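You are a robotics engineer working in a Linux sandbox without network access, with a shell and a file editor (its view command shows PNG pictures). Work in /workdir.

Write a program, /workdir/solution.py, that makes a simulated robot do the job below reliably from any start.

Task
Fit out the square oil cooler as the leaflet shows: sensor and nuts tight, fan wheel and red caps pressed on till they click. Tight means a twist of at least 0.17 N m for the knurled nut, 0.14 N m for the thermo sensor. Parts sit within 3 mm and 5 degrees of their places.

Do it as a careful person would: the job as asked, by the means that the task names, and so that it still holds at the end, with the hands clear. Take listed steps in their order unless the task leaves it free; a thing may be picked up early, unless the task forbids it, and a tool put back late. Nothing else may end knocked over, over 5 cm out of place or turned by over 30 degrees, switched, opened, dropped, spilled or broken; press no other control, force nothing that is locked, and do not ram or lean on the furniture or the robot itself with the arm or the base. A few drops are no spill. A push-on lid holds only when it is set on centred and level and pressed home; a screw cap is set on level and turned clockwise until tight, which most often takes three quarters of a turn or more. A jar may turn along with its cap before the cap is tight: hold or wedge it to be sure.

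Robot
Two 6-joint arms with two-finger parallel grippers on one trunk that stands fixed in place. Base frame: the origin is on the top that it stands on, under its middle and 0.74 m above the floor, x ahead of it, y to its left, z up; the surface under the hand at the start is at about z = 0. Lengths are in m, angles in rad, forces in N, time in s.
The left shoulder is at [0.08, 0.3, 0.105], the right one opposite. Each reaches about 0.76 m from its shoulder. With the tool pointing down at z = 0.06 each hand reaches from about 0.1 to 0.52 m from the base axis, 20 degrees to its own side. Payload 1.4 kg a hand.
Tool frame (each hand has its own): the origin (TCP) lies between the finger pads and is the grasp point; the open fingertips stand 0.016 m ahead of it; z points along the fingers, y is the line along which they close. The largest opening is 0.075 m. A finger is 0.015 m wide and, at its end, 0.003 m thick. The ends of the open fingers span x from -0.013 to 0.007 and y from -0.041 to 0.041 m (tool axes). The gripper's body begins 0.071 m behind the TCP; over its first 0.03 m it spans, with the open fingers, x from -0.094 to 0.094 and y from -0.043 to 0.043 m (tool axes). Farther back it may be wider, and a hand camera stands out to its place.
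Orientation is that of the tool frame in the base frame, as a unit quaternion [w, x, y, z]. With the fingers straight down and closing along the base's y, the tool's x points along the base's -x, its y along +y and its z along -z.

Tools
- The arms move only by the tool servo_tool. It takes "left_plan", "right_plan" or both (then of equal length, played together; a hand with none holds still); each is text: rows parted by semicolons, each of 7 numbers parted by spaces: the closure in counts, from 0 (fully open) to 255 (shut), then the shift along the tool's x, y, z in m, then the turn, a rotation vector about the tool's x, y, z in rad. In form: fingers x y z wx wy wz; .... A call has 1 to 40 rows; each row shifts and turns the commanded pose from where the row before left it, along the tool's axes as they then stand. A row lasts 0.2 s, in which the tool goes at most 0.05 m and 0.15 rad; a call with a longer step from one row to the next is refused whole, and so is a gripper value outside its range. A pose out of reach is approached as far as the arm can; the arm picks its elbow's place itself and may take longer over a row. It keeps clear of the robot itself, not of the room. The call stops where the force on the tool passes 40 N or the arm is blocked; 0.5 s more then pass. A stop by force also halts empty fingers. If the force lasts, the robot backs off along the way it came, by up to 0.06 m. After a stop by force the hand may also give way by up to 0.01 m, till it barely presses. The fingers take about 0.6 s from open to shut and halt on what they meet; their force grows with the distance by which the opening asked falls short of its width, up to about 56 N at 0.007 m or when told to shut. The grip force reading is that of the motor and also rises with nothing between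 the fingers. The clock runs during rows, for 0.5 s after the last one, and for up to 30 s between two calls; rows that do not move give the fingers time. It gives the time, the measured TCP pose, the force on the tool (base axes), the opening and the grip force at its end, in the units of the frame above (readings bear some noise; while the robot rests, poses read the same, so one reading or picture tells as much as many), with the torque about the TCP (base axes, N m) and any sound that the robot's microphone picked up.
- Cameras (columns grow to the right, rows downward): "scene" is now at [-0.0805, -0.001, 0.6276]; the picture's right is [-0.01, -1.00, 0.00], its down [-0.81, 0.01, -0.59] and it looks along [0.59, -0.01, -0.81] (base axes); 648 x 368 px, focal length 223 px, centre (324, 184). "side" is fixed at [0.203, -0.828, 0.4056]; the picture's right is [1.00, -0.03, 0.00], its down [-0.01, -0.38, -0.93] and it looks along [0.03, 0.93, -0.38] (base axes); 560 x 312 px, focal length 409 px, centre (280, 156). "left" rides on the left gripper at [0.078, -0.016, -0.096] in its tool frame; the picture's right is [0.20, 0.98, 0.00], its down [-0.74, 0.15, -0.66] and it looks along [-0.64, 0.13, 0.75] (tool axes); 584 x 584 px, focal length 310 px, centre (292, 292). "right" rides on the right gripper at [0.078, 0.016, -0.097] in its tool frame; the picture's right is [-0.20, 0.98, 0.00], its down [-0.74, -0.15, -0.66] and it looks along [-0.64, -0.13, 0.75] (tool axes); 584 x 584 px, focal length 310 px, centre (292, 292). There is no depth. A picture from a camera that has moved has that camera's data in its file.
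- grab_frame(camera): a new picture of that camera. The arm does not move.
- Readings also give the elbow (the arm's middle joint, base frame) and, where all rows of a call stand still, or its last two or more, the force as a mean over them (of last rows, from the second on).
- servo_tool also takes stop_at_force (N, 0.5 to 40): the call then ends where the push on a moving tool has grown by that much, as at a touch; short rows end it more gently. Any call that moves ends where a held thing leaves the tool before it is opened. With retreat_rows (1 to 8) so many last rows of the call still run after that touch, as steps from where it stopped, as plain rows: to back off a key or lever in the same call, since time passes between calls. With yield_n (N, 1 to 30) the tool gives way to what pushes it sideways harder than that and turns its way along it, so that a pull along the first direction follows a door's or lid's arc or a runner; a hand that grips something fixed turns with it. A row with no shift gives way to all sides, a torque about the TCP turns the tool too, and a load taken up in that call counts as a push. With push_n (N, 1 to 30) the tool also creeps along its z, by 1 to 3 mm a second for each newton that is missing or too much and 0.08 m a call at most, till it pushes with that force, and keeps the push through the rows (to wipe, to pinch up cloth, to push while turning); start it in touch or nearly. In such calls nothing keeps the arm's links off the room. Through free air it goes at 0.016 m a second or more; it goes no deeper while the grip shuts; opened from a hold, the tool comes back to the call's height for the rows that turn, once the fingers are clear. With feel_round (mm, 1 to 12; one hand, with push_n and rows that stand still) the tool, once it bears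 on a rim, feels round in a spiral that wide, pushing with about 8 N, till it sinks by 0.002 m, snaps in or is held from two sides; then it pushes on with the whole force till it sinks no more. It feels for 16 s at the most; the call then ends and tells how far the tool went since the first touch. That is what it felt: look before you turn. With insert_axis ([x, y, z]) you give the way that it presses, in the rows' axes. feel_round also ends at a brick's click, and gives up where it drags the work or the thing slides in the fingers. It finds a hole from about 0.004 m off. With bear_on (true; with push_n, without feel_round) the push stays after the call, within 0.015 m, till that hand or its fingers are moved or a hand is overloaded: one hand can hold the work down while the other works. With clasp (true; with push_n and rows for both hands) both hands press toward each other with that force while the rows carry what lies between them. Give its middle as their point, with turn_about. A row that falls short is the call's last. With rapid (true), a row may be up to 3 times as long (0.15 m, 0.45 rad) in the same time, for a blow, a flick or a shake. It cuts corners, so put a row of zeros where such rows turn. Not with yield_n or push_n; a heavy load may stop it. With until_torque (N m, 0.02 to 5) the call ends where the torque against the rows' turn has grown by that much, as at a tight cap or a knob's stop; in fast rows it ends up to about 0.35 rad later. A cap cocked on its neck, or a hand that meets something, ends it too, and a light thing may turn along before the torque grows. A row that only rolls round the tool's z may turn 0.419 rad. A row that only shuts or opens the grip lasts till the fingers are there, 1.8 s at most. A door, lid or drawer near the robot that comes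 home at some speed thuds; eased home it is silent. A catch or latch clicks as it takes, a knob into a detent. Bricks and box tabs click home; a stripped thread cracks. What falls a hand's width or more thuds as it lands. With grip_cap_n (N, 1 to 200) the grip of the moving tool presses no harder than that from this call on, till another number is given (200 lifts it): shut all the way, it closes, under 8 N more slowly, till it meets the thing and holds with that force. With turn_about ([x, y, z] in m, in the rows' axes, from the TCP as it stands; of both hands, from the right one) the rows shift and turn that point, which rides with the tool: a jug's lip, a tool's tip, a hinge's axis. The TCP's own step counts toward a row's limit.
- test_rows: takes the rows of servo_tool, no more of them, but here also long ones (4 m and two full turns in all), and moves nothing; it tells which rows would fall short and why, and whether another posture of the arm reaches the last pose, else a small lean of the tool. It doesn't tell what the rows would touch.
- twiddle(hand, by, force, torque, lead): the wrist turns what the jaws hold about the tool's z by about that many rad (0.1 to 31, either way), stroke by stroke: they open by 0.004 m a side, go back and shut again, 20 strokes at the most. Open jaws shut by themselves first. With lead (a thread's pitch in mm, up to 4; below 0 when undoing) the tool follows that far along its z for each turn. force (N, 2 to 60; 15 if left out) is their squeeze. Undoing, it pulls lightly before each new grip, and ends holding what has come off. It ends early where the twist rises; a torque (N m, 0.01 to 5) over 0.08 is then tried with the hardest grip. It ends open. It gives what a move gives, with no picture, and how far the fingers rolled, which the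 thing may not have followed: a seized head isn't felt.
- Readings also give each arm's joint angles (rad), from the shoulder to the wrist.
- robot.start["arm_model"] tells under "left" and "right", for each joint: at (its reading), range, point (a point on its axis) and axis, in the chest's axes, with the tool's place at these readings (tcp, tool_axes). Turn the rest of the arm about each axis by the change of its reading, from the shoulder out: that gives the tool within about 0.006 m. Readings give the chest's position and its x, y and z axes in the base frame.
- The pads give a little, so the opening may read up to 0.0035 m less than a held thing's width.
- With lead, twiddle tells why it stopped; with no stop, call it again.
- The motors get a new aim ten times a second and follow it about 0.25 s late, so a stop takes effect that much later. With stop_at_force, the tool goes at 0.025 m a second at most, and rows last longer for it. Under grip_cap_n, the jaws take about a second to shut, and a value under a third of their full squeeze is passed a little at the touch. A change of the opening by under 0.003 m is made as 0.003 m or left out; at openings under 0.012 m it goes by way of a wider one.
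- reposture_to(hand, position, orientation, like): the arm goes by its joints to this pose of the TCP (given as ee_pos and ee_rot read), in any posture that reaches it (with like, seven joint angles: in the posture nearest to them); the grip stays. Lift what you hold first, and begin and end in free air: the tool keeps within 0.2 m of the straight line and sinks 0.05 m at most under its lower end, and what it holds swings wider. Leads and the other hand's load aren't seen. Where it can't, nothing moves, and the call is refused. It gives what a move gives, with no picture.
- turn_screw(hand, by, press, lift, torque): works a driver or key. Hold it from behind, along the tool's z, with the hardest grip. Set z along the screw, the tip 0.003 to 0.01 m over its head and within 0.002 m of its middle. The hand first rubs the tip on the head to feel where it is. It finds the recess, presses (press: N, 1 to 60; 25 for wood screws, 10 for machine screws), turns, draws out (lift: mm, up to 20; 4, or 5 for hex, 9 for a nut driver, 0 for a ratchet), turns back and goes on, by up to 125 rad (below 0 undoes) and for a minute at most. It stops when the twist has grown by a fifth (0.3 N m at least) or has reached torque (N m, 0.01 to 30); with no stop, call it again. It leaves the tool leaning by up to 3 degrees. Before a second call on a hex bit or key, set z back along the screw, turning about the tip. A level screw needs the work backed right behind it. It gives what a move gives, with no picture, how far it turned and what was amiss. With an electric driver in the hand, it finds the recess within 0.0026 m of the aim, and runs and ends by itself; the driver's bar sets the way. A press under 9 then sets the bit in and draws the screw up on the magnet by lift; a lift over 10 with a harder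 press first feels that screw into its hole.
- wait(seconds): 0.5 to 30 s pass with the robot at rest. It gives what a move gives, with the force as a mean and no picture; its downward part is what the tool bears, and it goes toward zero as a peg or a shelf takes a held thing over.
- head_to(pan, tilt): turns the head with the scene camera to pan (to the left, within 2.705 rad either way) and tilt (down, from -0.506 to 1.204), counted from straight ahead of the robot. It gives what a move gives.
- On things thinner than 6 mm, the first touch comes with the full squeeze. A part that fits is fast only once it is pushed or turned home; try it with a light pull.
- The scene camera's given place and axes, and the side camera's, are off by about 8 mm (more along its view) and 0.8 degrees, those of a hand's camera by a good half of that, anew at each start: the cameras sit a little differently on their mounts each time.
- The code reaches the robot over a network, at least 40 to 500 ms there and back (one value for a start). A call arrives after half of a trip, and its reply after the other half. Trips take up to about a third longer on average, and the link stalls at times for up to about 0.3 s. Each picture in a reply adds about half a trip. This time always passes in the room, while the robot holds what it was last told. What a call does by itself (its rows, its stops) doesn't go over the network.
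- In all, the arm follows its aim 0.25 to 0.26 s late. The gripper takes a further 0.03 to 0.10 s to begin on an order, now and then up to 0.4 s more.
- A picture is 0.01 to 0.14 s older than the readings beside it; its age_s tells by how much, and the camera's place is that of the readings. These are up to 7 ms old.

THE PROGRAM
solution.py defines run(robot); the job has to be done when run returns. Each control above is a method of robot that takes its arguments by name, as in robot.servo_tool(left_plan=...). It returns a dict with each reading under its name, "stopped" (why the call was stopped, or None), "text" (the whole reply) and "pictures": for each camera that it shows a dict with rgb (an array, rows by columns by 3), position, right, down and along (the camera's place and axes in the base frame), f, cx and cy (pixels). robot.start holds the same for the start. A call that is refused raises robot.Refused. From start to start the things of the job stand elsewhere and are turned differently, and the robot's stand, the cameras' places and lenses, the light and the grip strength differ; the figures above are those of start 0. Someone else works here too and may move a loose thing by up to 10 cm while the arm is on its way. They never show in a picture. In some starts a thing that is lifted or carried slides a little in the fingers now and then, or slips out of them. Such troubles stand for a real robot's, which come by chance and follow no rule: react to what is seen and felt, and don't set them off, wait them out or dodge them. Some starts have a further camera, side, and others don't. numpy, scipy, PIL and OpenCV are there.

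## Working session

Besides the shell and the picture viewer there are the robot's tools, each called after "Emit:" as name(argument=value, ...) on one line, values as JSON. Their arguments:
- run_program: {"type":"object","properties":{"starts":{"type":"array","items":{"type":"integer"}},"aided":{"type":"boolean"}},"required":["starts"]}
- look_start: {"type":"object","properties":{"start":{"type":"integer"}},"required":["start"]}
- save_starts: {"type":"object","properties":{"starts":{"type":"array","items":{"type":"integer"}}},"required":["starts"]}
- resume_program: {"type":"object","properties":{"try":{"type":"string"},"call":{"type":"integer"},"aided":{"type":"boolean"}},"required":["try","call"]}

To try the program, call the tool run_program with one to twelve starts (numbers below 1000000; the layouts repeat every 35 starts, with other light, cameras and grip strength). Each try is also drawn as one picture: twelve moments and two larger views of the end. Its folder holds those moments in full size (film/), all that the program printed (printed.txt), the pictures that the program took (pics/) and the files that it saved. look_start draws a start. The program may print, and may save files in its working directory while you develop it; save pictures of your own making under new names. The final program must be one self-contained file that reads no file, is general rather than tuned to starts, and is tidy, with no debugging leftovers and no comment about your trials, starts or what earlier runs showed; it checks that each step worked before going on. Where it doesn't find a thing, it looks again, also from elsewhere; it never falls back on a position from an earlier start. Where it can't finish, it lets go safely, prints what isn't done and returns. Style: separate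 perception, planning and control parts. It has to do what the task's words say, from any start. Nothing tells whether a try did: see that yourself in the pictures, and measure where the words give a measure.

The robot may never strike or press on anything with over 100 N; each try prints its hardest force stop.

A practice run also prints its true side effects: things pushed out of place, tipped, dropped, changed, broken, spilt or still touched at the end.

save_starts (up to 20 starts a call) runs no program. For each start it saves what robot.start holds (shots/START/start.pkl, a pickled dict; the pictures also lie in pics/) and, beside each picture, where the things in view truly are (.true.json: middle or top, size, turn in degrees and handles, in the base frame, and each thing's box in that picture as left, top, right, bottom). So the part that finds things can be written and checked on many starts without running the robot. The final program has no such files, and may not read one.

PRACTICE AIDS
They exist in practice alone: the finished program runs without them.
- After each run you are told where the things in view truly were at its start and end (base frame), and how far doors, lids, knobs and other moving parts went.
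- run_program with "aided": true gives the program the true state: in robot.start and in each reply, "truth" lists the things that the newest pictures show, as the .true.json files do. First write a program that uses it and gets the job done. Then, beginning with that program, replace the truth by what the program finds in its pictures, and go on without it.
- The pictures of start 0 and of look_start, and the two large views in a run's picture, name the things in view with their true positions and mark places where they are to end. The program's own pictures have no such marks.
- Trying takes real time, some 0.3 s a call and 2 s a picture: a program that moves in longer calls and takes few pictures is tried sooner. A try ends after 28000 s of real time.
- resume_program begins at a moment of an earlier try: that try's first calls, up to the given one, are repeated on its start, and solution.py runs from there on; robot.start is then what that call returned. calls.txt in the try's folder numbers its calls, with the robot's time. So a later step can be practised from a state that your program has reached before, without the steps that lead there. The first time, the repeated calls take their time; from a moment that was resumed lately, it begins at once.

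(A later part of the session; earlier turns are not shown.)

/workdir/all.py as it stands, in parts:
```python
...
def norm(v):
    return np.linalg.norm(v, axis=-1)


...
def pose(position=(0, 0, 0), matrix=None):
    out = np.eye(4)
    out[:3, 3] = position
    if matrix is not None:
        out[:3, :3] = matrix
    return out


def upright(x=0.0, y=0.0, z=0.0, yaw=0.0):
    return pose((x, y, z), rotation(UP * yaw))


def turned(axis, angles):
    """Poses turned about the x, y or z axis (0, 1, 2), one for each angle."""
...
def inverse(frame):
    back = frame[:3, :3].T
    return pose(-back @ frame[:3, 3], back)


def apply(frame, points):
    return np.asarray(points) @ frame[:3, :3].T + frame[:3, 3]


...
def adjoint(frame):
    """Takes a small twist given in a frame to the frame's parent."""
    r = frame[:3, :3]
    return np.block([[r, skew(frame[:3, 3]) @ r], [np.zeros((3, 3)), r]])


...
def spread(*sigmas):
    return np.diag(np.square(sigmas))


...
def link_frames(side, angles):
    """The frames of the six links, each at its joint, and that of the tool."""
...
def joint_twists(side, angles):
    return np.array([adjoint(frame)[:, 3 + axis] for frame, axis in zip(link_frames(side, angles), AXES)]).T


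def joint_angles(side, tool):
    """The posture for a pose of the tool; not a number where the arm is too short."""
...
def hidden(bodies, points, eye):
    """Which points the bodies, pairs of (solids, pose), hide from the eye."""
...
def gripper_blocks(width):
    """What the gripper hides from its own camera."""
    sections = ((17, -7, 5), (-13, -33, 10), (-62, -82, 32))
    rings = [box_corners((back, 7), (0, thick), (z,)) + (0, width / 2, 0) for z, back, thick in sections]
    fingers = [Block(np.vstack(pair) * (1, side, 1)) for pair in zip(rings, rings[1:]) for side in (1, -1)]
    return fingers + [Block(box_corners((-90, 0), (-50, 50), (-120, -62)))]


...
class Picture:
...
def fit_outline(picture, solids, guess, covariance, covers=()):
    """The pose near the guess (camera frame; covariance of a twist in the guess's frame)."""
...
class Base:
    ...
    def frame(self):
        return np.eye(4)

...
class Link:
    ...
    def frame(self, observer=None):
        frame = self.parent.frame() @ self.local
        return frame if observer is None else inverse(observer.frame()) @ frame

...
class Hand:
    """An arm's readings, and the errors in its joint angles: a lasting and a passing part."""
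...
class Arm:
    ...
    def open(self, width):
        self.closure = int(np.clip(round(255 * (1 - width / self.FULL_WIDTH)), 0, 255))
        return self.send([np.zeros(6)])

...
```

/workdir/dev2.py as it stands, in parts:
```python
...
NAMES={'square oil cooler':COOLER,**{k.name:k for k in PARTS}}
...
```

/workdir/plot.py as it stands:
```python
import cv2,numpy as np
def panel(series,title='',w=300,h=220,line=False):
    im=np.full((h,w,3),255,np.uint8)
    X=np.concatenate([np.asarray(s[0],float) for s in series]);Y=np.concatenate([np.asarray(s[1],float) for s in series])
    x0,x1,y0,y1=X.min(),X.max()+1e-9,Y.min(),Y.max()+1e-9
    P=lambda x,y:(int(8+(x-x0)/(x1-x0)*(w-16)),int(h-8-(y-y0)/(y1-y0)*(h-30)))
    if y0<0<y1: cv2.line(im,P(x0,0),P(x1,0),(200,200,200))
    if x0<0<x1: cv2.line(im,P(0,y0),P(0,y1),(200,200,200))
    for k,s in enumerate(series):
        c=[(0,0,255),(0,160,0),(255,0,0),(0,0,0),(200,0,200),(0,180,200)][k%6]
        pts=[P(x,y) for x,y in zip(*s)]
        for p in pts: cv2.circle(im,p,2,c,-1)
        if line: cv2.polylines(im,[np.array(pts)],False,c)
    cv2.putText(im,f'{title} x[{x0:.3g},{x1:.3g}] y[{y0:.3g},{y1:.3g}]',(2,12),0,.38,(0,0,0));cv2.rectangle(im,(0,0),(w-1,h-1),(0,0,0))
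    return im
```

```bash
cd /workdir && grep -v -e "knurled nut" -e "rubber spacer" -e "fan " -e " pic " runs/009_start8/out.txt | cut -c1-330
```

```text
calib left True
calib right True
#1 t3 l servo 9  p [287.5 302.3 180.1] F [3.4, -1.1, 1.7] [-0.03, -0.05, 0.05] w 75.0 0.1 
    oil cooler ok sup 0.70 share 0.72 sur 3.5 d[7.7 6.4 2.3] (288.3 300.7 -0.0 | tilt -0.0 -0.0 yaw -11.0) true [290. 301.] z[  0. 138.] tilt 0 yaw -11.0
PICK port cap lean 0 ease 0.9908915420108668
#3 t7 l servo 15  p [349.1 140.2  62.4] F [-2.0, 2.3, -0.9] [0.01, -0.03, 0.04] w 42.0 0.0 
    port cap ok sup 0.83 share 1.00 sur 3.7 d[-7.1 -5.2 -2.4] (343.1 141.6 -0.0 | tilt -0.0 0.0 yaw 15.0) true [344. 143.] z[ 0. 16.] tilt 0 yaw 15.0
    thermo sensor ok sup 0.77 share 1.00 sur 1.7 d[-0.5 -2.6  0.4] (305.4 82.8 0.0 | tilt -0.0 0.0 yaw -23.3) true [306.  84.] z[ 0. 35.] tilt 0 yaw -23.0
#5 t8 l servo 3  p [341.4 136.6  41.4] F [0.2, 0.7, 1.8] [0.04, 0.03, -0.02] w 42.0 0.1 
   err  [-0.7  0.6  1.2] [ 0.3  0.1 -0.1]
    port cap ok sup 0.83 share 1.00 sur 2.6 d[-0.8 -1.5 -0.7] (343.6 142.7 -0.0 | tilt -0.0 0.0 yaw 15.0) true [344. 143.] z[ 0. 16.] tilt 0 yaw 15.0
    thermo sensor ok sup 0.80 share 1.00 sur 0.6 d[ 0.  -0.1 -0. ] (305.3 82.5 0.0 | tilt -0.0 0.0 yaw -23.3) true [306.  84.] z[ 0. 35.] tilt 0 yaw -23.0
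#7 t10 l servo 4  p [341.4 135.4  26.9] F [1.0, -0.2, 1.4] [0.07, 0.01, 0.02] w 42.0 0.1 
   err  [-0.6  0.8  0.3] [0.1 0.4 0. ]
#8 t11 l servo 3  p [341.5 134.9  21.5] F [-0.1, 0.0, 2.0] [0.02, 0.0, -0.01] w 42.0 0.1 
   err  [-0.7  0.2 -0.2] [-0.1  0.1 -0. ]
#9 t13 l servo 1 {'grip_cap_n': 25} p [340.8 135.5  20. ] F [-0.2, 0.9, 1.0] [0.04, 0.01, 0.0] w 25.1 20.6 
   err  [-1.4  0.7 -1.7] [ 0.1  0.2 -0. ]
   in hand (3.1 -0.0 -18.3 | tilt -0.2 -0.0 yaw 40.0)
#10 t14 l servo 4  p [339.9 136.2  49.1] F [-0.7, 0.3, -1.1] [-0.01, -0.07, 0.0] w 25.1 20.1 
    port cap ok sup 0.87 share 0.77 sur 1.1 d[-0.3  0.1 -0.5] (342.2 142.9 29.0 | tilt 0.1 -0.1 yaw 14.9) true [344. 144.] z[28. 45.] tilt 0 yaw 15.0
    thermo sensor ok sup 0.82 share 1.00 sur 1.1 d[-0.3 -1.   0.5] (305.3 82.5 0.0 | tilt -0.0 0.0 yaw -23.3) true [306.  84.] z[ 0. 35.] tilt 0 yaw -23.0
   in hand (2.7 -0.2 -18.6 | tilt -0.5 -0.1 yaw 39.9)
BRING ease 0.36998764089370423
#12 t17 l servo 10  p [390.7 234.1 106.2] F [-3.2, 1.1, -0.9] [0.04, -0.01, 0.04] w 25.1 20.8 
    oil cooler ok sup 0.65 share 0.40 sur 2.6 d[-1.   2.7 -2.2] (287.3 303.4 -0.0 | tilt -0.0 -0.0 yaw -10.3) true [290. 301.] z[  0. 138.] tilt 0 yaw -11.0
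    port cap ok sup 0.85 share 0.77 sur 0.9 d[-0.1 -0.2 -0.2] (390.9 238.1 87.4 | tilt -0.6 1.3 yaw 28.6) true [393. 235.] z[ 86. 103.] tilt 1 yaw 29.0
#14 t19 l servo 5  p [393.5 238.4  99. ] F [2.2, -0.3, 0.7] [-0.02, 0.04, 0.0] w 25.1 20.8 
#15 t20 l servo 3  p [392.  239.5  91.8] F [1.1, -0.7, 1.0] [0.01, 0.02, -0.01] w 25.1 20.8 
   err  [-0.4  0.4 -1.3] [0.3 0.1 0.3]
    oil cooler ok sup 0.65 share 0.37 sur 1.4 d[ 0.1  0.5 -0.3] (287.3 303.4 -0.0 | tilt -0.0 -0.0 yaw -10.4) true [290. 301.] z[  0. 138.] tilt 0 yaw -11.0
    port cap ok sup 0.86 share 0.77 sur 0.8 d[ 0.1 -0.  -0.1] (391.5 243.4 72.9 | tilt 0.1 -0.0 yaw 29.9) true [394. 241.] z[72. 89.] tilt 1 yaw 30.0
#17 t22 l servo 4  p [392.9 239.2  89. ] F [1.2, -1.7, 3.2] [-0.03, 0.06, -0.03] w 25.1 20.7 
   err  [ 0.3 -0.4 -0. ] [-0.1  0.   0.3]
#18 t23 l servo 4  p [392.5 240.1  84.7] F [1.2, 0.1, 1.6] [-0.01, 0.05, 0.0] w 25.1 21.0 
   err  [-0.1  0.5 -0.4] [-0.1  0.1  0.3]
    oil cooler ok sup 0.62 share 0.36 sur 1.0 d[-0.4  0.3 -0.4] (287.2 303.5 -0.0 | tilt -0.0 -0.0 yaw -10.4) true [290. 301.] z[  0. 138.] tilt 0 yaw -11.0
    port cap ok sup 0.86 share 0.77 sur 0.7 d[ 0.1 -0.  -0.1] (392.3 243.7 66.1 | tilt -0.1 0.2 yaw 29.9) true [394. 241.] z[65. 82.] tilt 1 yaw 30.0
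   rel seat (0.2 0.2 14.1 | tilt -0.1 0.2 yaw 40.3) true [394. 241.] z[65. 82.] tilt 1 yaw 30.0 seat (392.0 243.5 52.0 | tilt -0.0 -0.0 yaw -10.4)
#20 t25 l servo 4  p [392.1 240.3  80.4] F [-0.6, -0.9, 0.9] [0.05, 0.06, -0.01] w 25.1 21.0 
   err 10 [-0.2  0.4 -0.3] [-0.1  0.1  0.3]
#21 t26 l servo 3  p [392.7 239.8  79.3] F [0.2, -0.9, 1.6] [0.0, 0.07, -0.02] w 25.1 20.7 
   err 7 [ 0.4 -0.1  1.6] [-0.1  0.1  0.3]
#22 t27 l servo 3  p [392.5 239.9  76.3] F [0.0, 0.2, 0.2] [0.02, 0.03, -0.03] w 25.1 20.8 
   err 4 [0.2 0.  1.5] [-0.1  0.1  0.3]
#23 t28 l servo 3  p [392.7 239.9  72.5] F [0.1, -0.1, 2.0] [0.0, 0.06, -0.02] w 25.1 20.8 
   err 1 [0.4 0.1 0.6] [-0.1  0.1  0.3]
#24 t30 l servo 3  p [392.9 239.8  71.1] F [1.1, -0.3, 2.5] [-0.01, 0.0, -0.02] w 25.1 20.6 
   err -2 [ 0.6 -0.   2.2] [-0.1  0.1  0.3]
#25 t31 l servo 3  p [393.1 240.1  70.8] F [0.9, 0.3, 6.4] [0.0, 0.01, -0.02] w 25.1 21.1 
   err -5 [0.8 0.3 4.8] [-0.1 -0.   0.3]
#26 t32 l servo 3  p [392.9 239.9  70.8] F [3.0, -0.8, 8.2] [-0.05, 0.02, 0.03] w 25.1 21.0 
   err -8 [0.6 0.1 7.8] [-0.1 -0.   0.3]
#27 t33 l servo 3  p [392.8 240.2  70.5] F [2.5, -1.1, 9.8] [0.0, 0.0, 0.0] w 25.1 20.8 
   err -11 [ 0.5  0.4 10.5] [-0.1 -0.2  0.3]
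#28 t34 l servo 3  p [393.  239.8  69.2] F [2.7, -2.1, 10.1] [-0.07, -0.02, 0.01] w 25.1 20.8 ['heard: snap']
   err -14 [ 0.7  0.  12.1] [-0.2 -0.2  0.3]
#29 t35 l servo 3  p [393.  239.7  68.9] F [4.5, -0.7, 11.9] [-0.16, 0.17, 0.05] w 25.1 20.6 
   err -17 [ 0.7 -0.1 14.8] [-0.2 -0.3  0.3]
    oil cooler ok sup 0.60 share 0.33 sur 1.6 d[ 0.5  0.3 -1.2] (287.1 303.5 -0.0 | tilt -0.0 -0.0 yaw -10.4) true [290. 301.] z[  0. 138.] tilt 0 yaw -11.0
    port cap ok sup 0.86 share 0.55 sur 0.5 d[0. 0. 0.] (392.3 243.4 51.1 | tilt -0.4 0.2 yaw 29.9) true [394. 241.] z[51. 67.] tilt 0 yaw 31.0
   rel seat (0.3 -0.1 -1.0 | tilt -0.4 0.1 yaw 40.3) true [394. 241.] z[51. 67.] tilt 0 yaw 31.0 seat (392.0 243.5 52.0 | tilt -0.0 -0.0 yaw -10.4)
#31 t37 l servo 1  p [390.7 240.5  60.2] F [-1.4, -0.9, 6.0] [-0.16, -0.04, 0.0] w 38.1 0.1 
#32 t39 l servo 8  p [393.4 240.3  83.5] F [-1.5, 0.7, -1.0] [-0.06, -0.01, 0.0] w 38.1 0.1 
    oil cooler ok sup 0.62 share 0.35 sur 1.8 d[-1.8 -0.   1.2] (287.1 303.5 -0.0 | tilt -0.0 -0.0 yaw -10.4) true [290. 301.] z[  0. 138.] tilt 0 yaw -11.0
    port cap ok sup 0.85 share 1.00 sur 0.9 d[-0.1 -0.3  0.9] (392.4 243.2 51.8 | tilt -0.8 0.8 yaw 29.9) true [394. 241.] z[51. 67.] tilt 0 yaw 31.0
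   rel seat (0.5 -0.3 -0.3 | tilt -0.9 0.7 yaw 40.3) true [394. 241.] z[51. 67.] tilt 0 yaw 31.0 seat (392.0 243.5 52.0 | tilt -0.0 -0.0 yaw -10.4)
PICK port cap lean 0 ease 0.9935987982265059
#34 t44 l servo 20  p [160.3 122.7  52.5] F [2.5, -2.0, 0.5] [0.03, 0.04, 0.07] w 42.1 0.1 
    port cap NO sup 0.21 share 1.00 sur 4.6 d[0. 0. 0.] (162.0 123.0 0.0 | tilt 0.0 0.0 yaw -143.0) true [162. 123.] z[ 0. 16.] tilt 0 yaw -143.0
#36 t45 l servo 3  p [160.2 120.7  36.4] F [-0.2, -0.1, 1.8] [0.0, 0.02, 0.02] w 42.1 0.1 
   err  [-1.5  0.4 -0.5] [ 0.1  0.3 -0.2]
    port cap NO sup 0.20 share 0.89 sur 5.4 d[0. 0. 0.] (162.0 123.0 0.0 | tilt 0.0 0.0 yaw -143.0) true [162. 123.] z[ 0. 16.] tilt 0 yaw -143.0
#38 t47 l servo 4  p [159.3 120.5  32.8] F [1.2, -1.7, 11.7] [-0.03, 0.2, -0.01] w 42.1 0.0 
   err  [-2.4  0.2  8.8] [-0.2  0.5 -0.3]
#39 t48 l servo 3  p [154.7 122.9  17.8] F [-1.7, -0.7, 9.5] [0.05, -0.19, -0.03] w 41.8 0.1 
   err  [-7.   2.5 -1.1] [ 0.   2.  -0.2]
#40 t50 l servo 1 {'grip_cap_n': 25} p [157.7 123.1  17.4] F [0.0, -1.5, 8.0] [0.04, 0.09, 0.02] w 15.6 21.7 
   err  [-4.1  2.8 -1.6] [ 0.4  1.  -0.3]
   in hand (6.1 2.6 -18.3 | tilt -0.8 -0.7 yaw -79.7)
#41 t52 l servo 4  p [158.3 123.3  42.8] F [-0.1, 0.7, -2.4] [-0.06, -0.03, 0.02] w 15.5 21.3 
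    port cap NO sup 0.24 share 0.30 sur 2.2 d[0. 0. 0.] (162.7 123.2 25.5 | tilt -0.3 0.0 yaw -143.3) true [171. 125.] z[23. 53.] tilt 90 yaw -65.0
   in hand (10.9 -2.4 -17.2 | tilt -1.6 -0.1 yaw -81.1)
BRING ease 0.2083487430988904
#43 t60 l servo 32  p [165.1 280.7  99.8] F [0.3, 0.1, 0.7] [0.03, 0.04, 0.04] w 15.5 21.8 
    oil cooler ok sup 0.52 share 0.45 sur 3.1 d[-1.3 -0.3  3.2] (285.6 304.1 -0.0 | tilt -0.0 -0.0 yaw -9.6) true [290. 301.] z[  0. 138.] tilt 0 yaw -11.0
    port cap NO sup 0.35 share 0.31 sur 3.1 d[0. 0. 0.] (170.8 283.2 83.0 | tilt -0.8 0.2 yaw -59.9) true [178. 286.] z[ 81. 112.] tilt 89 yaw 15.0
#45 t61 l servo 4  p [161.1 281.7  94.5] F [2.1, -0.4, 2.7] [0.03, 0.03, -0.02] w 15.5 22.0 
#46 t62 l servo 3  p [162.  281.7  91.7] F [0.2, 0.6, 1.6] [-0.01, 0.02, -0.01] w 15.5 21.6 
   err  [0.8 0.6 1.1] [ 0.  -0.5  0.3]
    oil cooler ok sup 0.54 share 0.38 sur 1.5 d[-0.5  1.1  0.2] (285.6 304.2 -0.0 | tilt -0.0 -0.0 yaw -9.6) true [290. 301.] z[  0. 138.] tilt 0 yaw -11.0
    port cap NO sup 0.42 share 0.31 sur 2.8 d[0. 0. 0.] (167.6 283.7 75.0 | tilt -0.5 0.1 yaw -59.4) true [175. 286.] z[ 73. 104.] tilt 89 yaw 17.0
#48 t64 l servo 4  p [161.8 281.9  86.4] F [0.8, -0.6, 1.7] [-0.06, 0.02, 0.0] w 15.5 21.7 
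   err  [ 0.6  0.1 -0.3] [ 0.  -0.6  0.2]
#49 t66 l servo 4  p [160.7 281.7  82. ] F [0.1, -1.0, 0.1] [0.0, 0.04, -0.03] w 15.5 21.5 
   err  [-0.5 -0.1 -0.5] [0.  0.  0.2]
    oil cooler ok sup 0.55 share 0.34 sur 1.2 d[-0.2 -0.   0.2] (285.5 304.2 -0.0 | tilt -0.0 -0.0 yaw -9.5) true [290. 301.] z[  0. 138.] tilt 0 yaw -11.0
    port cap NO sup 0.37 share 0.33 sur 3.9 d[0. 0. 0.] (166.1 283.6 65.3 | tilt 0.0 -0.0 yaw -59.4) true [174. 287.] z[63. 94.] tilt 89 yaw 18.0
   rel seat (-0.3 -0.1 13.4 | tilt 0.1 0.0 yaw -49.9) true [174. 287.] z[63. 94.] tilt 89 yaw 18.0 seat (166.4 283.6 51.9 | tilt -0.0 -0.0 yaw -9.5)
#51 t70 l servo 15 {'push_n': 25} p [158.8 281.7  77.3] F [0.4, 1.9, 26.9] [-0.06, -0.09, 0.08] w 15.5 21.4 
   err  [-2.3 -0.1  8.8] [-0.   0.2 -0. ]
#52 t71 l servo 3  p [158.8 281.7  77.3] F [1.3, 1.7, 26.9] [-0.12, -0.14, 0.06] w 15.5 21.4 
   err  [-2.3 -0.1  8.8] [-0.   0.1 -0. ]
    oil cooler ok sup 0.54 share 0.34 sur 5.0 d[-3.8 -1.  -3.6] (285.5 304.1 -0.0 | tilt -0.0 -0.0 yaw -9.5) true [290. 301.] z[  0. 138.] tilt 0 yaw -11.0
    port cap ok sup 0.50 share 0.30 sur 3.5 d[-3.1 -0.2 -0.7] (165.1 285.9 61.9 | tilt 0.6 0.2 yaw -59.5) true [174. 286.] z[62. 93.] tilt 89 yaw 17.0
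   rel seat (-1.6 2.4 10.0 | tilt 0.6 0.3 yaw -50.0) true [174. 286.] z[62. 93.] tilt 89 yaw 17.0 seat (166.3 283.3 51.9 | tilt -0.0 -0.0 yaw -9.5)
#54 t73 l servo 1  p [160.6 282.   80.7] F [0.5, 0.4, 0.1] [0.02, 0.0, -0.02] w 37.5 0.0 
#55 t75 l servo 7  p [161.2 282.4  85. ] F [0.2, 0.3, -1.8] [-0.04, -0.04, 0.0] w 37.5 0.1 
    oil cooler ok sup 0.58 share 0.37 sur 3.7 d[2.7 0.6 3.1] (285.3 304.0 0.0 | tilt -0.0 -0.0 yaw -9.5) true [290. 301.] z[  0. 138.] tilt 0 yaw -11.0
    port cap NO sup 0.41 share 1.00 sur 4.8 d[0. 0. 0.] (165.2 285.9 61.6 | tilt 0.5 0.3 yaw -59.4) true [174. 287.] z[60. 92.] tilt 88 yaw 13.0
   rel seat (-1.5 2.4 9.7 | tilt 0.5 0.4 yaw -50.0) true [174. 287.] z[60. 92.] tilt 88 yaw 13.0 seat (166.2 283.3 51.9 | tilt -0.0 -0.0 yaw -9.5)
PICK thermo sensor lean 0 ease 0.9742285869557444
#57 t82 l servo 28  p [303.8  76.2  73.3] F [-4.5, 3.9, -2.2] [0.02, -0.07, 0.05] w 40.5 0.1 
    thermo sensor ok sup 0.80 share 1.00 sur 2.1 d[-0.5 -3.8 -0.4] (305.4 82.2 0.0 | tilt 0.0 0.0 yaw -22.5) true [306.  84.] z[ 0. 35.] tilt 0 yaw -23.0
#59 t84 l servo 3  p [302.   72.7  57.9] F [0.1, 1.5, 1.6] [0.08, -0.01, -0.04] w 40.5 0.0 
   err  [-0.2 -0.2 -2.1] [-0.2  0.1  0.1]
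    thermo sensor ok sup 0.79 share 1.00 sur 1.9 d[-0.5 -0.3 -0.5] (304.7 82.8 0.0 | tilt -0.0 -0.0 yaw -22.8) true [306.  84.] z[ 0. 35.] tilt 0 yaw -23.0
#61 t86 l servo 7  p [302.2  72.7  31.5] F [-0.7, -0.5, 0.7] [0.05, 0.03, -0.03] w 40.5 0.1 
   err  [ 0.1 -0.2 -1.1] [-0.3 -0.  -0. ]
#62 t87 l servo 3  p [301.7  72.4  26.6] F [1.0, 1.1, 1.6] [-0.03, 0.03, -0.04] w 40.5 0.0 
   err  [-0.4 -0.5 -1. ] [0.1 0.3 0.1]
#63 t89 l servo 1 {'grip_cap_n': 30} p [301.1  72.8  25. ] F [0.6, 0.3, -0.1] [0.0, 0.02, 0.0] w 22.7 25.8 
   err  [-1.1 -0.1 -2.6] [0.1 0.2 0.1]
   in hand (2.1 1.0 -22.4 | tilt -0.2 -0.1 yaw 29.9)
#64 t91 l servo 6  p [299.8  72.4  65.7] F [0.6, 1.1, -2.3] [-0.08, -0.05, -0.02] w 22.7 25.6 
    thermo sensor ok sup 0.69 share 0.68 sur 0.8 d[-0.6 -0.6 -0.2] (302.8 81.6 40.8 | tilt 0.2 -0.5 yaw -23.4) true [304.  82.] z[40. 75.] tilt 0 yaw -23.0
   in hand (1.7 0.1 -22.4 | tilt -0.2 -0.4 yaw 29.4)
BRING ease 0.061615188356363954
#66 t95 l servo 16  p [408.1 315.1 104.7] F [-2.1, -0.5, -0.7] [0.05, 0.02, -0.04] w 22.7 25.5 
    oil cooler ok sup 0.61 share 0.34 sur 3.6 d[-3.   4.7 -1.5] (285.6 304.8 0.0 | tilt -0.0 -0.0 yaw -9.6) true [290. 301.] z[  0. 138.] tilt 0 yaw -11.0
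    thermo sensor ok sup 0.73 share 0.78 sur 0.8 d[-0.2 -0.3 -0.1] (405.6 318.7 81.2 | tilt -0.8 0.8 yaw 30.8) true [410. 313.] z[ 81. 116.] tilt 1 yaw 30.0
#68 t97 l servo 6  p [408.3 320.9  92.3] F [0.3, -0.4, 1.1] [-0.03, 0.04, -0.01] w 22.7 26.3 
#69 t98 l servo 3  p [408.3 321.8  89.6] F [-0.7, -0.2, 0.6] [-0.03, 0.05, 0.0] w 22.7 25.5 
   err  [0.6 0.8 0.5] [0.2 0.1 0.1]
    oil cooler ok sup 0.61 share 0.30 sur 1.5 d[-0.5  1.  -0.6] (285.5 304.8 0.0 | tilt -0.0 -0.0 yaw -9.6) true [290. 301.] z[  0. 138.] tilt 0 yaw -11.0
    thermo sensor ok sup 0.75 share 0.76 sur 0.4 d[-0.  -0.1 -0. ] (405.4 325.0 66.7 | tilt 0.0 -0.0 yaw 30.4) true [410. 319.] z[ 66. 101.] tilt 0 yaw 30.0
#71 t100 l servo 4  p [407.2 322.1  83.5] F [-3.1, -1.2, -0.7] [-0.03, 0.03, 0.02] w 22.7 25.8 
   err  [-0.2  0.2 -0.9] [-0.   0.4  0. ]
#72 t101 l servo 4  p [407.3 321.7  78.8] F [0.7, 0.6, 1.7] [-0.03, 0.1, 0.0] w 22.7 25.8 
   err  [-0.2 -0.  -1.7] [-0.   0.2  0. ]
    oil cooler ok sup 0.59 share 0.27 sur 1.5 d[-0.   0.1 -0. ] (285.4 304.8 0.0 | tilt -0.0 -0.0 yaw -9.6) true [290. 301.] z[  0. 138.] tilt 0 yaw -11.0
    thermo sensor ok sup 0.74 share 0.78 sur 0.4 d[-0. -0. -0.] (404.3 325.1 55.5 | tilt 0.3 0.2 yaw 30.4) true [409. 320.] z[55. 90.] tilt 0 yaw 30.0
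   rel seat (-0.2 -0.2 8.1 | tilt 0.2 0.3 yaw 40.0) true [409. 320.] z[55. 90.] tilt 0 yaw 30.0 seat (404.5 325.2 47.4 | tilt -0.0 -0.0 yaw -9.6)
#74 t103 l servo 3  p [407.4 321.7  76.7] F [0.3, -0.1, -0.1] [-0.02, 0.03, -0.03] w 22.7 25.6 
   err 7 [-0. -0. -1.] [-0.1  0.4 -0.1]
#75 t104 l servo 3  p [407.7 321.4  75. ] F [2.9, -0.3, 3.5] [0.06, -0.03, -0.03] w 22.7 25.6 
   err 4 [ 0.2 -0.2  0.2] [-0.1  0.2 -0.1]
#76 t105 l servo 3  p [407.8 321.3  74.7] F [2.8, 0.3, 4.9] [-0.01, 0.06, -0.05] w 22.7 26.4 
   err 1 [ 0.3 -0.3  2.9] [-0.1  0.2 -0.1]
#77 t106 l servo 3  p [407.8 321.   74.5] F [3.8, 0.1, 7.1] [-0.05, 0.21, 0.01] w 22.7 25.6 
   err -2 [ 0.3 -0.5  5.6] [-0.1 -0.2 -0.1]
    oil cooler ok sup 0.61 share 0.27 sur 2.7 d[ 0.3  0.3 -0.5] (285.3 304.8 0.0 | tilt -0.0 -0.0 yaw -9.6) true [290. 301.] z[  0. 138.] tilt 0 yaw -11.0
    thermo sensor ok sup 0.73 share 0.78 sur 0.4 d[-0. -0.  0.] (404.5 324.7 51.3 | tilt -0.0 0.3 yaw 30.3) true [409. 320.] z[52. 87.] tilt 0 yaw 30.0
   rel seat (0.2 -0.5 3.9 | tilt -0.1 0.3 yaw 39.9) true [409. 320.] z[52. 87.] tilt 0 yaw 30.0 seat (404.4 325.2 47.4 | tilt -0.0 -0.0 yaw -9.6)
#79 t136 l twidd 1 {'by': 15, 'torque': 0.2, 'lead': 1.0} p [410.3 321.1  73.7] F [3.3, -0.6, 0.3] [-0.02, -0.01, 0.06] w 25.9 16.8 ['fingers rolled: 1.798', 'strokes: 5', 'stopped: the arm has no room for the strokes']
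    oil cooler ok sup 0.63 share 0.33 sur 4.7 d[ 0.   3.1 -1.4] (284.2 304.7 0.0 | tilt -0.0 -0.0 yaw -9.5) true [290. 301.] z[  0. 138.] tilt 0 yaw -11.0
    thermo sensor ok sup 0.74 share 1.00 sur 2.4 d[0.2 0.2 0. ] (403.3 324.9 51.4 | tilt -0.2 -0.0 yaw 50.1) true [409. 320.] z[51. 86.] tilt 0 yaw -71.0
   rel seat (0.4 -0.4 4.4 | tilt -0.2 -0.0 yaw 59.5) true [409. 320.] z[51. 86.] tilt 0 yaw -71.0 seat (404.5 322.8 47.5 | tilt -0.0 -0.0 yaw -10.1)
#81 t159 l twidd 1 {'by': 15, 'torque': 0.2, 'lead': 1.0} p [409.5 319.1  68. ] F [1.2, 0.5, -0.3] [-0.03, -0.07, 0.03] w 26.4 14.1 ['fingers rolled: 0.017', 'strokes: 1', 'stopped: the grip shut on nothing']
    oil cooler ok sup 0.64 share 0.42 sur 2.9 d[-0.   1.4 -0.4] (285.0 303.4 0.1 | tilt -0.1 -0.1 yaw -10.1) true [290. 301.] z[  0. 138.] tilt 0 yaw -11.0
    thermo sensor ok sup 0.62 share 0.94 sur 1.8 d[ 0.1  0.5 -0.3] (404.4 322.8 51.4 | tilt -0.3 -0.2 yaw 48.1) true [409. 320.] z[51. 86.] tilt 0 yaw -72.0
   rel seat (0.4 -0.1 3.9 | tilt -0.2 -0.2 yaw 58.0) true [409. 320.] z[51. 86.] tilt 0 yaw -72.0 seat (404.3 322.4 47.6 | tilt -0.0 -0.0 yaw -10.2)
#83 t161 l servo 1  p [409.6 318.5  68.2] F [2.2, -0.5, -0.2] [0.01, -0.01, -0.01] w 35.2 0.1 
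#84 t163 l servo 7  p [409.2 318.3  98.7] F [-0.2, 1.5, -0.5] [-0.06, -0.07, 0.01] w 35.2 0.1 
    oil cooler ok sup 0.70 share 0.56 sur 1.5 d[0.3 0.2 0. ] (285.0 303.2 0.1 | tilt -0.1 -0.0 yaw -10.2) true [290. 301.] z[  0. 138.] tilt 0 yaw -11.0
    thermo sensor ok sup 0.71 share 1.00 sur 1.2 d[-0.   0.  -0.7] (404.6 322.3 50.7 | tilt -0.7 -1.0 yaw 47.8) true [409. 320.] z[51. 86.] tilt 0 yaw -72.0
   rel seat (0.5 -0.0 3.1 | tilt -0.4 -1.1 yaw 58.0) true [409. 320.] z[51. 86.] tilt 0 yaw -72.0 seat (404.2 322.3 47.6 | tilt -0.1 -0.0 yaw -10.2)
```

```bash
cd /workdir && cat > kfit3.py <<'E'
from dims5 import *
from plot import panel
class Placed:
    def __init__(s,solids,frame): s.solids,s.frame,s.back=solids,frame,inverse(frame)
    def strokes(s,eye): return [(apply(s.frame,p),t@s.frame[:3,:3].T,sh) for so in s.solids for p,t,sh in so.strokes(apply(s.back,eye))]
    def hides(s,p,eye): return hidden([(s.solids,s.frame)],p,eye)
def measure(run,h='left'):
    fn=f'runs/{run}/true_{h}.pkl'
    if os.path.exists(fn): return pickle.load(open(fn,'rb'))
    Vs=[r for r in pickle.load(open(f'runs/{run}/views.pkl','rb')) if r['name']==h];out=[]
    mount=inverse(Vs[0]['fits'][0]['tool'])
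    for r in Vs:
        p=Picture(r['pic']);q=joint_angles(h,p.read_pose@inverse(Hand.MOUNTS[h]));S=[]
        cov=[(gripper_blocks(r['hands'][h][1]),inverse(mount))];g=inverse(r['cam'])
        for t in r['truth']:
            k=NAMES.get(t['name'])
            if k and t['foot_top_z'][0]<.001 and t['tilt']==0 and norm(apply(g,t['centre']))<.33+k.radius: S.append(Placed(k.solids,upright(*t['centre'][:2],0,(t['yaw']+13*(k is WHEEL))*DEG)))
        if not S: continue
        J=joint_twists(h,q);C=J@spread(.6,.6,.6,1.5,2,2)@J.T*DEG**2
        f=fit_outline(p,S,g,C,cov);T=inverse(f.frame)@inverse(mount)
        info=f.information@np.linalg.inv(np.eye(6)+adjoint(T)@spread(*[.3*MM]*3,*[.1*DEG]*3)@adjoint(T).T@f.information)
        out.append(dict(n=r['n'],q=q,e=joint_angles(h,T)-q,sd=np.sqrt(np.diag(np.linalg.inv(J.T@info@J+np.eye(6)*100))),sup=f.support,info=J.T@info@J,est=r['hands'][h][0]-q))
    pickle.dump(out,open(fn,'wb'));return out
if __name__=='__main__':
  for run in sys.argv[1:]:
    print(run)
    for o in measure(run):
        if o['sd'].max()<1.2*DEG: print('%3d'%o['n'],'%.2f'%o['sup'],'q',' '.join('%5.2f'%v for v in o['q']),'| e',' '.join('%5.1f'%v for v in o['e']/DEG),'| sum %5.1f'%(o['e'][1:4].sum()/DEG),'| sd %.1f'%(o['sd'].max()/DEG))
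E
python kfit3.py 008_start8 009_start8 009_start27
```

```text
008_start8
  1 0.53 q -0.01  0.43 -0.23  1.37 -0.01 -0.01 | e   0.1   3.6  -4.6   4.2  -0.5   0.2 | sum   3.3 | sd 0.2
  4 0.53 q  0.12  0.56 -0.30  1.12  0.17 -0.81 | e  -0.1   2.8  -3.4   3.5  -0.7   0.0 | sum   2.9 | sd 0.2
  6 0.55 q  0.20  0.71 -0.59  1.42  0.02 -1.05 | e  -0.2   3.2  -4.6   4.1  -0.7  -0.1 | sum   2.8 | sd 0.3
  8 0.48 q  0.14  0.64 -0.52  1.48 -0.28  1.70 | e   0.9   1.2  -1.2   1.2  -2.1  -1.5 | sum   1.2 | sd 0.3
 10 0.64 q  0.54  0.94 -0.87  1.23  0.17 -0.60 | e  -0.5   5.0  -7.9   6.3  -1.0  -1.3 | sum   3.5 | sd 0.6
 12 0.75 q  0.58  0.73 -0.51  0.95 -0.15  0.40 | e  -0.8   3.9  -5.3   4.6  -0.5  -2.3 | sum   3.3 | sd 0.4
 14 0.60 q  0.52  1.00 -1.00  1.39  0.31 -1.21 | e  -0.2   5.3  -8.6   7.0  -1.2  -1.4 | sum   3.7 | sd 0.8
 17 0.55 q -0.60  0.28  0.20  1.03 -0.00  0.87 | e   1.5   2.7  -2.4   3.2  -0.4   1.6 | sum   3.4 | sd 0.2
 19 0.55 q -0.52  0.13  0.35  0.85 -0.17  0.70 | e   1.2   2.7  -1.9   2.9  -0.6   1.6 | sum   3.6 | sd 0.1
 21 0.57 q -0.52  0.04  0.34  0.82 -0.04  0.13 | e   1.2   2.4  -1.2   2.1  -0.6   1.7 | sum   3.2 | sd 0.2
 23 0.52 q -1.14 -0.02  0.56  0.67  0.04 -0.12 | e   2.9   1.5   0.0   2.2  -0.8   3.0 | sum   3.7 | sd 0.1
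 25 0.56 q -1.16  0.03  0.48  0.81  0.23 -0.86 | e   2.6   1.3   0.4   1.6  -0.2   2.9 | sum   3.3 | sd 0.1
 27 0.55 q -1.13  0.08  0.30  1.08 -0.28  1.37 | e   2.1   1.6  -0.2   3.1  -0.2   2.6 | sum   4.5 | sd 0.2
 30 0.67 q -0.49  0.82 -0.66  1.33  0.01 -1.62 | e   0.9   4.2  -6.2   5.8  -0.3   0.8 | sum   3.8 | sd 0.4
 32 0.63 q -0.51  0.85 -0.73  1.39  0.10 -1.49 | e   1.2   3.7  -5.5   5.2  -0.3   0.4 | sum   3.4 | sd 0.4
 34 0.65 q -0.55  0.58 -0.24  0.83 -0.08  0.20 | e   1.3   3.6  -4.5   5.0  -0.6   1.1 | sum   4.1 | sd 0.4
 42 0.59 q -0.64  0.25  0.20  1.05  0.03 -1.13 | e   1.7   1.6  -1.0   2.2   0.1   1.7 | sum   2.9 | sd 0.2
 44 0.52 q -0.73 -0.00  0.47  0.67 -0.09  0.24 | e   2.3   2.6  -1.4   2.7  -1.2   2.4 | sum   4.0 | sd 0.2
 46 0.52 q -0.81  0.22  0.12  1.09 -0.06  0.80 | e   1.8   1.7  -0.8   2.4  -0.4   1.7 | sum   3.3 | sd 0.2
009_start8
  2 0.53 q  0.01 -0.07  0.08  1.46  0.00  0.01 | e   0.1   2.7  -1.6   1.9  -0.9   0.3 | sum   3.1 | sd 0.1
  4 0.53 q -0.51  0.36  0.07  1.08  0.02 -0.08 | e   1.1   2.1  -2.0   2.5   0.1   1.1 | sum   2.6 | sd 0.2
  6 0.54 q -0.53  0.39  0.12  1.04  0.02 -0.08 | e   1.3   2.1  -2.0   2.6   0.4   1.2 | sum   2.7 | sd 0.2
 11 0.56 q -0.53  0.38  0.10  1.07  0.01 -0.08 | e   1.2   2.1  -1.8   2.1   0.3   1.1 | sum   2.5 | sd 0.2
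 13 0.55 q -0.20  0.39 -0.15  1.29  0.00 -0.00 | e   0.5   3.5  -4.1   3.9  -0.5   0.5 | sum   3.3 | sd 0.2
 16 0.53 q -0.19  0.41 -0.11  1.26  0.03 -0.02 | e   0.5   3.4  -4.1   4.0  -0.6   0.5 | sum   3.3 | sd 0.2
 19 0.52 q -0.19  0.41 -0.09  1.23  0.03 -0.02 | e   0.5   3.4  -4.1   4.1  -0.6   0.5 | sum   3.3 | sd 0.2
 30 0.51 q -0.19  0.42 -0.03  1.16  0.02 -0.02 | e   0.5   3.2  -4.1   4.2  -0.7   0.5 | sum   3.3 | sd 0.2
 33 0.51 q -0.19  0.42 -0.09  1.23  0.02 -0.01 | e   0.4   3.4  -4.0   3.8  -0.6   0.4 | sum   3.2 | sd 0.2
 35 0.68 q -1.07 -0.07  0.61  1.01  0.01  0.02 | e   3.6   1.8  -0.3   2.3  -0.3   3.3 | sum   3.7 | sd 0.2
 37 0.68 q -1.08 -0.05  0.66  0.93  0.01  0.02 | e   3.4   1.8  -0.6   2.8  -0.2   3.3 | sum   4.0 | sd 0.3
 42 0.57 q -1.08 -0.06  0.65  0.97  0.01  0.03 | e   2.9   2.0  -1.0   3.2  -0.2   2.6 | sum   4.2 | sd 0.5
 44 0.45 q -0.03 -0.53  0.74  1.33 -0.00 -0.38 | e   1.6   3.3  -0.8   0.7  -1.0   1.6 | sum   3.2 | sd 0.2
 47 0.48 q -0.03 -0.54  0.77  1.31  0.01 -0.39 | e   1.7   3.4  -1.0   0.9  -1.3   2.0 | sum   3.2 | sd 0.2
 50 0.50 q -0.03 -0.54  0.81  1.28  0.01 -0.39 | e   1.8   3.5  -1.1   0.9  -1.3   2.0 | sum   3.3 | sd 0.2
 53 0.49 q -0.03 -0.54  0.83  1.26  0.01 -0.39 | e   1.8   3.0  -1.7   1.1  -1.3   2.0 | sum   2.4 | sd 0.2
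 56 0.53 q -0.03 -0.53  0.80  1.29  0.01 -0.39 | e   1.7   3.5  -0.9   0.6  -1.2   1.8 | sum   3.1 | sd 0.2
 58 0.55 q -0.77  0.38  0.00  1.16  0.02  0.16 | e   1.9   1.8  -1.1   2.6  -0.2   1.9 | sum   3.3 | sd 0.2
 60 0.54 q -0.78  0.38  0.06  1.09  0.00  0.16 | e   2.0   2.1  -1.6   2.9  -0.3   2.0 | sum   3.3 | sd 0.2
 65 0.54 q -0.78  0.39  0.02  1.14  0.00  0.15 | e   1.7   2.1  -1.5   2.5  -0.0   1.8 | sum   3.1 | sd 0.2
 67 0.43 q  0.04  0.43 -0.19  1.29 -0.00  0.03 | e  -0.1   3.6  -4.6   4.4  -0.6   0.1 | sum   3.3 | sd 0.2
 70 0.45 q  0.05  0.45 -0.16  1.26  0.01  0.05 | e  -0.0   3.6  -4.7   4.4  -0.8   0.0 | sum   3.3 | sd 0.2
 73 0.35 q  0.05  0.45 -0.12  1.22  0.01  0.05 | e   0.2   1.5  -1.7   2.4  -1.2   0.7 | sum   2.1 | sd 0.2
 78 0.41 q  0.05  0.44 -0.10  1.19  0.01  0.05 | e   0.2   3.4  -4.4   4.2  -0.8  -0.1 | sum   3.3 | sd 0.2
 80 0.41 q -0.08  0.26  0.17  1.11  0.03  1.71 | e   1.0   1.4  -1.3   1.8  -1.8   0.3 | sum   1.9 | sd 0.2
 82 0.48 q -0.07  0.22  0.24  1.10  0.03  2.05 | e   0.5   2.7  -2.6   2.9  -1.2   0.4 | sum   3.0 | sd 0.2
 85 0.51 q -0.08  0.19  0.15  1.21  0.03  2.05 | e   0.7   2.7  -2.5   2.8  -1.2   0.7 | sum   3.0 | sd 0.2
009_start27
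  2 0.73 q -0.27 -0.09  0.10  1.46 -0.00  0.00 | e  -0.3  -0.1   0.5  -0.4   0.7  -0.1 | sum  -0.0 | sd 0.1
  4 0.57 q  0.55  0.23  0.27  1.07 -0.01  0.15 | e   0.3   0.1   0.4  -0.3  -0.9   0.9 | sum   0.2 | sd 0.1
  6 0.60 q  0.55  0.26  0.31  1.00 -0.01  0.15 | e   0.1   0.2   0.3  -0.2  -0.6   0.5 | sum   0.3 | sd 0.1
 11 0.52 q  0.55  0.24  0.28  1.05 -0.00  0.15 | e   0.6   0.2   0.4  -0.4  -1.0   0.9 | sum   0.1 | sd 0.1
 13 0.64 q -0.77  0.07  0.27  1.23  0.00 -0.08 | e  -0.6   0.3   0.5  -0.7   1.4  -0.3 | sum   0.1 | sd 0.1
 16 0.63 q -0.77  0.07  0.30  1.19 -0.02 -0.06 | e  -0.6   0.3   0.5  -0.6   1.4  -0.3 | sum   0.2 | sd 0.1
 19 0.63 q -0.76  0.07  0.34  1.16 -0.02 -0.06 | e  -0.5   0.3   0.5  -0.7   1.4  -0.2 | sum   0.1 | sd 0.1
 30 0.61 q -0.76  0.07  0.39  1.08 -0.02 -0.06 | e  -0.4   0.3   0.3  -0.5   1.3  -0.1 | sum   0.2 | sd 0.1
 33 0.62 q -0.76  0.07  0.34  1.16 -0.02 -0.06 | e  -0.3   0.4   0.5  -0.8   1.3  -0.2 | sum   0.1 | sd 0.1
 35 0.63 q -0.30  0.73 -0.50  1.33 -0.00  0.11 | e  -0.6  -0.0   0.1  -0.2   1.2  -0.2 | sum  -0.1 | sd 0.3
 37 0.67 q -0.30  0.74 -0.46  1.28 -0.00  0.10 | e  -0.5   0.1  -0.3   0.2   1.3  -0.1 | sum   0.1 | sd 0.3
 42 0.64 q -0.30  0.76 -0.50  1.30 -0.02  0.11 | e  -0.2   0.6  -0.6   0.2   0.9   0.2 | sum   0.2 | sd 0.3
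 44 0.65 q  0.31 -0.16  0.47  1.26 -0.01 -0.05 | e  -0.1  -0.3   0.7  -0.6   0.0   0.3 | sum  -0.2 | sd 0.1
 47 0.65 q  0.32 -0.18  0.50  1.24 -0.01 -0.05 | e  -0.1  -0.2   0.7  -0.6  -0.1   0.3 | sum  -0.1 | sd 0.1
 50 0.64 q  0.31 -0.18  0.52  1.22 -0.00 -0.05 | e   0.1  -0.2   0.6  -0.6  -0.1   0.3 | sum  -0.2 | sd 0.1
 53 0.62 q  0.32 -0.18  0.60  1.12 -0.00 -0.04 | e   0.0  -0.3   0.2  -0.2  -0.1   0.2 | sum  -0.4 | sd 0.1
 56 0.62 q  0.31 -0.16  0.58  1.15 -0.00 -0.05 | e   0.3  -0.1   0.6  -0.6  -0.1   0.4 | sum  -0.1 | sd 0.1
 58 0.72 q -0.64  0.75 -0.55  1.39  0.01 -0.75 | e  -0.2   0.4   0.1  -0.3   1.1   0.2 | sum   0.2 | sd 0.3
 60 0.73 q -0.64  0.76 -0.52  1.33 -0.01 -0.75 | e  -0.2   0.3   0.3  -0.4   1.2   0.2 | sum   0.3 | sd 0.3
 65 0.72 q -0.64  0.76 -0.54  1.37 -0.01 -0.75 | e  -0.2   0.4   0.3  -0.5   1.2   0.3 | sum   0.2 | sd 0.3
 67 0.63 q -0.59  0.31 -0.01  1.27 -0.01 -0.07 | e  -0.5   0.4   0.2  -0.3   1.1  -0.1 | sum   0.3 | sd 0.2
 70 0.61 q -0.58  0.30  0.04  1.22 -0.00 -0.08 | e  -0.4   0.4   0.1  -0.2   1.1  -0.0 | sum   0.3 | sd 0.2
 73 0.60 q -0.59  0.30  0.08  1.18 -0.00 -0.08 | e  -0.2   0.4   0.1  -0.2   1.0  -0.0 | sum   0.3 | sd 0.2
 78 0.59 q -0.60  0.30  0.10  1.15 -0.00 -0.09 | e  -0.0   0.4   0.1  -0.2   1.0   0.1 | sum   0.3 | sd 0.2
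 80 0.54 q -0.75  0.07  0.40  1.10  0.01  2.05 | e  -0.4   0.0   0.7  -0.7   1.2  -0.1 | sum   0.0 | sd 0.1
 82 0.53 q -0.76  0.09  0.40  1.11  0.02  2.05 | e  -0.2   0.1   0.7  -0.8   1.2  -0.1 | sum  -0.0 | sd 0.1
 85 0.59 q -0.76  0.06  0.31  1.22  0.02  2.06 | e  -0.3   0.3   0.5  -0.6   1.0  -0.1 | sum   0.2 | sd 0.1
```

```bash
cd /workdir && cat > kfit4.py <<'E'
from kfit3 import *
from scipy.optimize import minimize
def grav(h,q):
    F=link_frames(h,q);C=[(1,V(0,0,130),1.2),(2,V(120,0,55),.9),(3,V(50,0,50),.45),(4,V(30,0,0),.35),(5,V(70,0,0),.7)]
    J=joint_twists(h,q);t=np.zeros(6)
    for i,c,m in C:
        p=apply(F[i],c);f=-9.8*m*UP;t[:i+1]+=J[:,:i+1].T@np.r_[f,np.cross(p,f)]
    return t
def design(h,q):
    F=link_frames(h,q);Ji=np.linalg.inv(joint_twists(h,q));D={}
    A=Ji@adjoint(pose(BASES[h]*[1,1,.6]));D['bxy']=A[:,:2];D['bz']=A[:,2:3];D['btilt']=A[:,3:5]
    for j in range(6): D['j%d'%j]=np.eye(6)[:,j:j+1]
    for j in range(1,6):
        A=Ji@adjoint(F[j]@turned(AXES[j],-q[j]));D['p%d'%j]=A[:,:3];D['r%d'%j]=A[:,[3+a for a in range(3) if a!=AXES[j]]]
    A=Ji@adjoint(F[6]);D['pt']=A[:,:3];D['rt']=A[:,3:]
    g=grav(h,q);D['flex']=np.diag(g)[:,1:4];D['gain']=np.diag(q-[0,.3,0,1.2,0,0])
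    return D
sets=[(['008_start0'],'left'),(['008_start0'],'right'),(['008_start6'],'left'),(['008_start16'],'left'),(['008_start8','009_start8'],'left'),(['009_start27'],'left')]
if len(sys.argv)>1: sets=[([os.path.basename(r)],h) for r in glob.glob('runs/'+sys.argv[1]+'*') for h in('left',)]
data=[]
for runs,h in sets:
    O=[]
    for r in runs:
        for o in measure(r,h):
            if o['sup']>.47 and o['sd'].max()<1.2*DEG and not(r[:3]=='009' and o['n'] in(30,53,78,80)): O.append(o)
    D=[design(h,o['q']) for o in O];B={k:np.vstack([d[k] for d in D]) for k in D[0]}
    data.append((O,B,np.concatenate([o['e'] for o in O]),block_diag(*[np.linalg.inv(o['info']+np.eye(6)) for o in O])))
keys=list(data[0][1]);G=[]
for O,B,e,R in data:
    Q=np.array([o['q'] for o in O]);K=np.exp(-norm(Q[:,None]-Q)/.5)
    G.append(np.array([B[k]@B[k].T for k in keys]+[np.kron(K,np.diag(np.eye(6)[j])) for j in range(6)]+[R*1e6]))
names=keys+['loc%d'%j for j in range(6)]+['meas']
def nll(x):
    v=np.exp(2*x);f=0;g=np.zeros(len(x))
    for (O,B,e,R),Gs in zip(data,G):
        C=np.tensordot(v,Gs,1);Ci=np.linalg.inv(C);a=Ci@e;f+=.5*(e@a+np.linalg.slogdet(C)[1]);g+=v*np.tensordot(Gs,Ci-np.outer(a,a),2)
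    return f,g
r=minimize(nll,np.log(np.full(len(names),3e-3)),jac=True,method='L-BFGS-B',bounds=[(-10,-2)]*len(names))
print(r.fun,[len(d[0]) for d in data]);print(' '.join(f'{n}={np.exp(x)*1e3:.1f}' for n,x in zip(names,r.x)))
for (O,B,e,R),Gs,s in zip(data,G,sets):
    v=np.exp(2*r.x);a=np.linalg.solve(np.tensordot(v,Gs,1),e)
    print(s[0][0],s[1],' '.join(f'{k}={np.round(v[i]*B[k].T@a*1e3).astype(int).tolist()}'.replace(' ','') for i,k in enumerate(keys) if v[i]>.8e-6))
E
time python kfit4.py
```

```text
-2840.7358539605893 [8, 10, 11, 10, 38, 23]
bxy=6.8 bz=3.0 btilt=14.2 j0=6.2 j1=18.7 j2=1.1 j3=34.4 j4=12.7 j5=42.9 p1=0.0 r1=0.6 p2=0.0 r2=10.1 p3=0.9 r3=6.8 p4=1.8 r4=0.6 p5=0.0 r5=9.7 pt=0.5 rt=2.8 flex=0.7 gain=0.0 loc0=3.2 loc1=0.0 loc2=0.0 loc3=1.2 loc4=2.1 loc5=6.3 meas=2.0
008_start0 left bxy=[8,-2] bz=[-2] btilt=[-4,-16] j0=[-1] j1=[21] j2=[0] j3=[26] j4=[6] j5=[41] r2=[-10,2] p3=[0,0,0] r3=[1,0] p4=[-1,0,-1] r5=[3,4] rt=[1,-2,0]
008_start0 right bxy=[-7,0] bz=[-1] btilt=[0,-23] j0=[1] j1=[14] j2=[0] j3=[-38] j4=[6] j5=[7] r2=[1,-4] p3=[0,0,0] r3=[-1,4] p4=[0,0,0] r5=[-1,3] rt=[-1,-1,0]
008_start6 left bxy=[2,2] bz=[-2] btilt=[-1,-13] j0=[-1] j1=[5] j2=[0] j3=[1] j4=[12] j5=[-79] r2=[-12,-5] p3=[0,0,0] r3=[-2,4] p4=[-1,0,-3] r5=[-9,7] rt=[-1,4,0]
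008_start16 left bxy=[-8,6] bz=[1] btilt=[1,-11] j0=[7] j1=[5] j2=[0] j3=[-41] j4=[-13] j5=[-53] r2=[-21,-8] p3=[-1,0,0] r3=[-6,3] p4=[0,1,-1] r5=[-9,-7] rt=[2,5,-1]
008_start8 left bxy=[17,1] bz=[-4] btilt=[0,-21] j0=[-8] j1=[29] j2=[0] j3=[53] j4=[-11] j5=[4] r2=[-8,4] p3=[-1,0,0] r3=[3,11] p4=[-1,2,-3] r5=[-5,-6] rt=[-3,-1,-1]
009_start27 left bxy=[2,-1] bz=[-2] btilt=[1,-27] j0=[-1] j1=[16] j2=[0] j3=[3] j4=[0] j5=[4] r2=[2,3] p3=[0,0,0] r3=[1,-2] p4=[1,0,0] r5=[1,0] rt=[-1,1,0]
real	0m26.146s
user	0m36.793s
sys	0m0.613s
```

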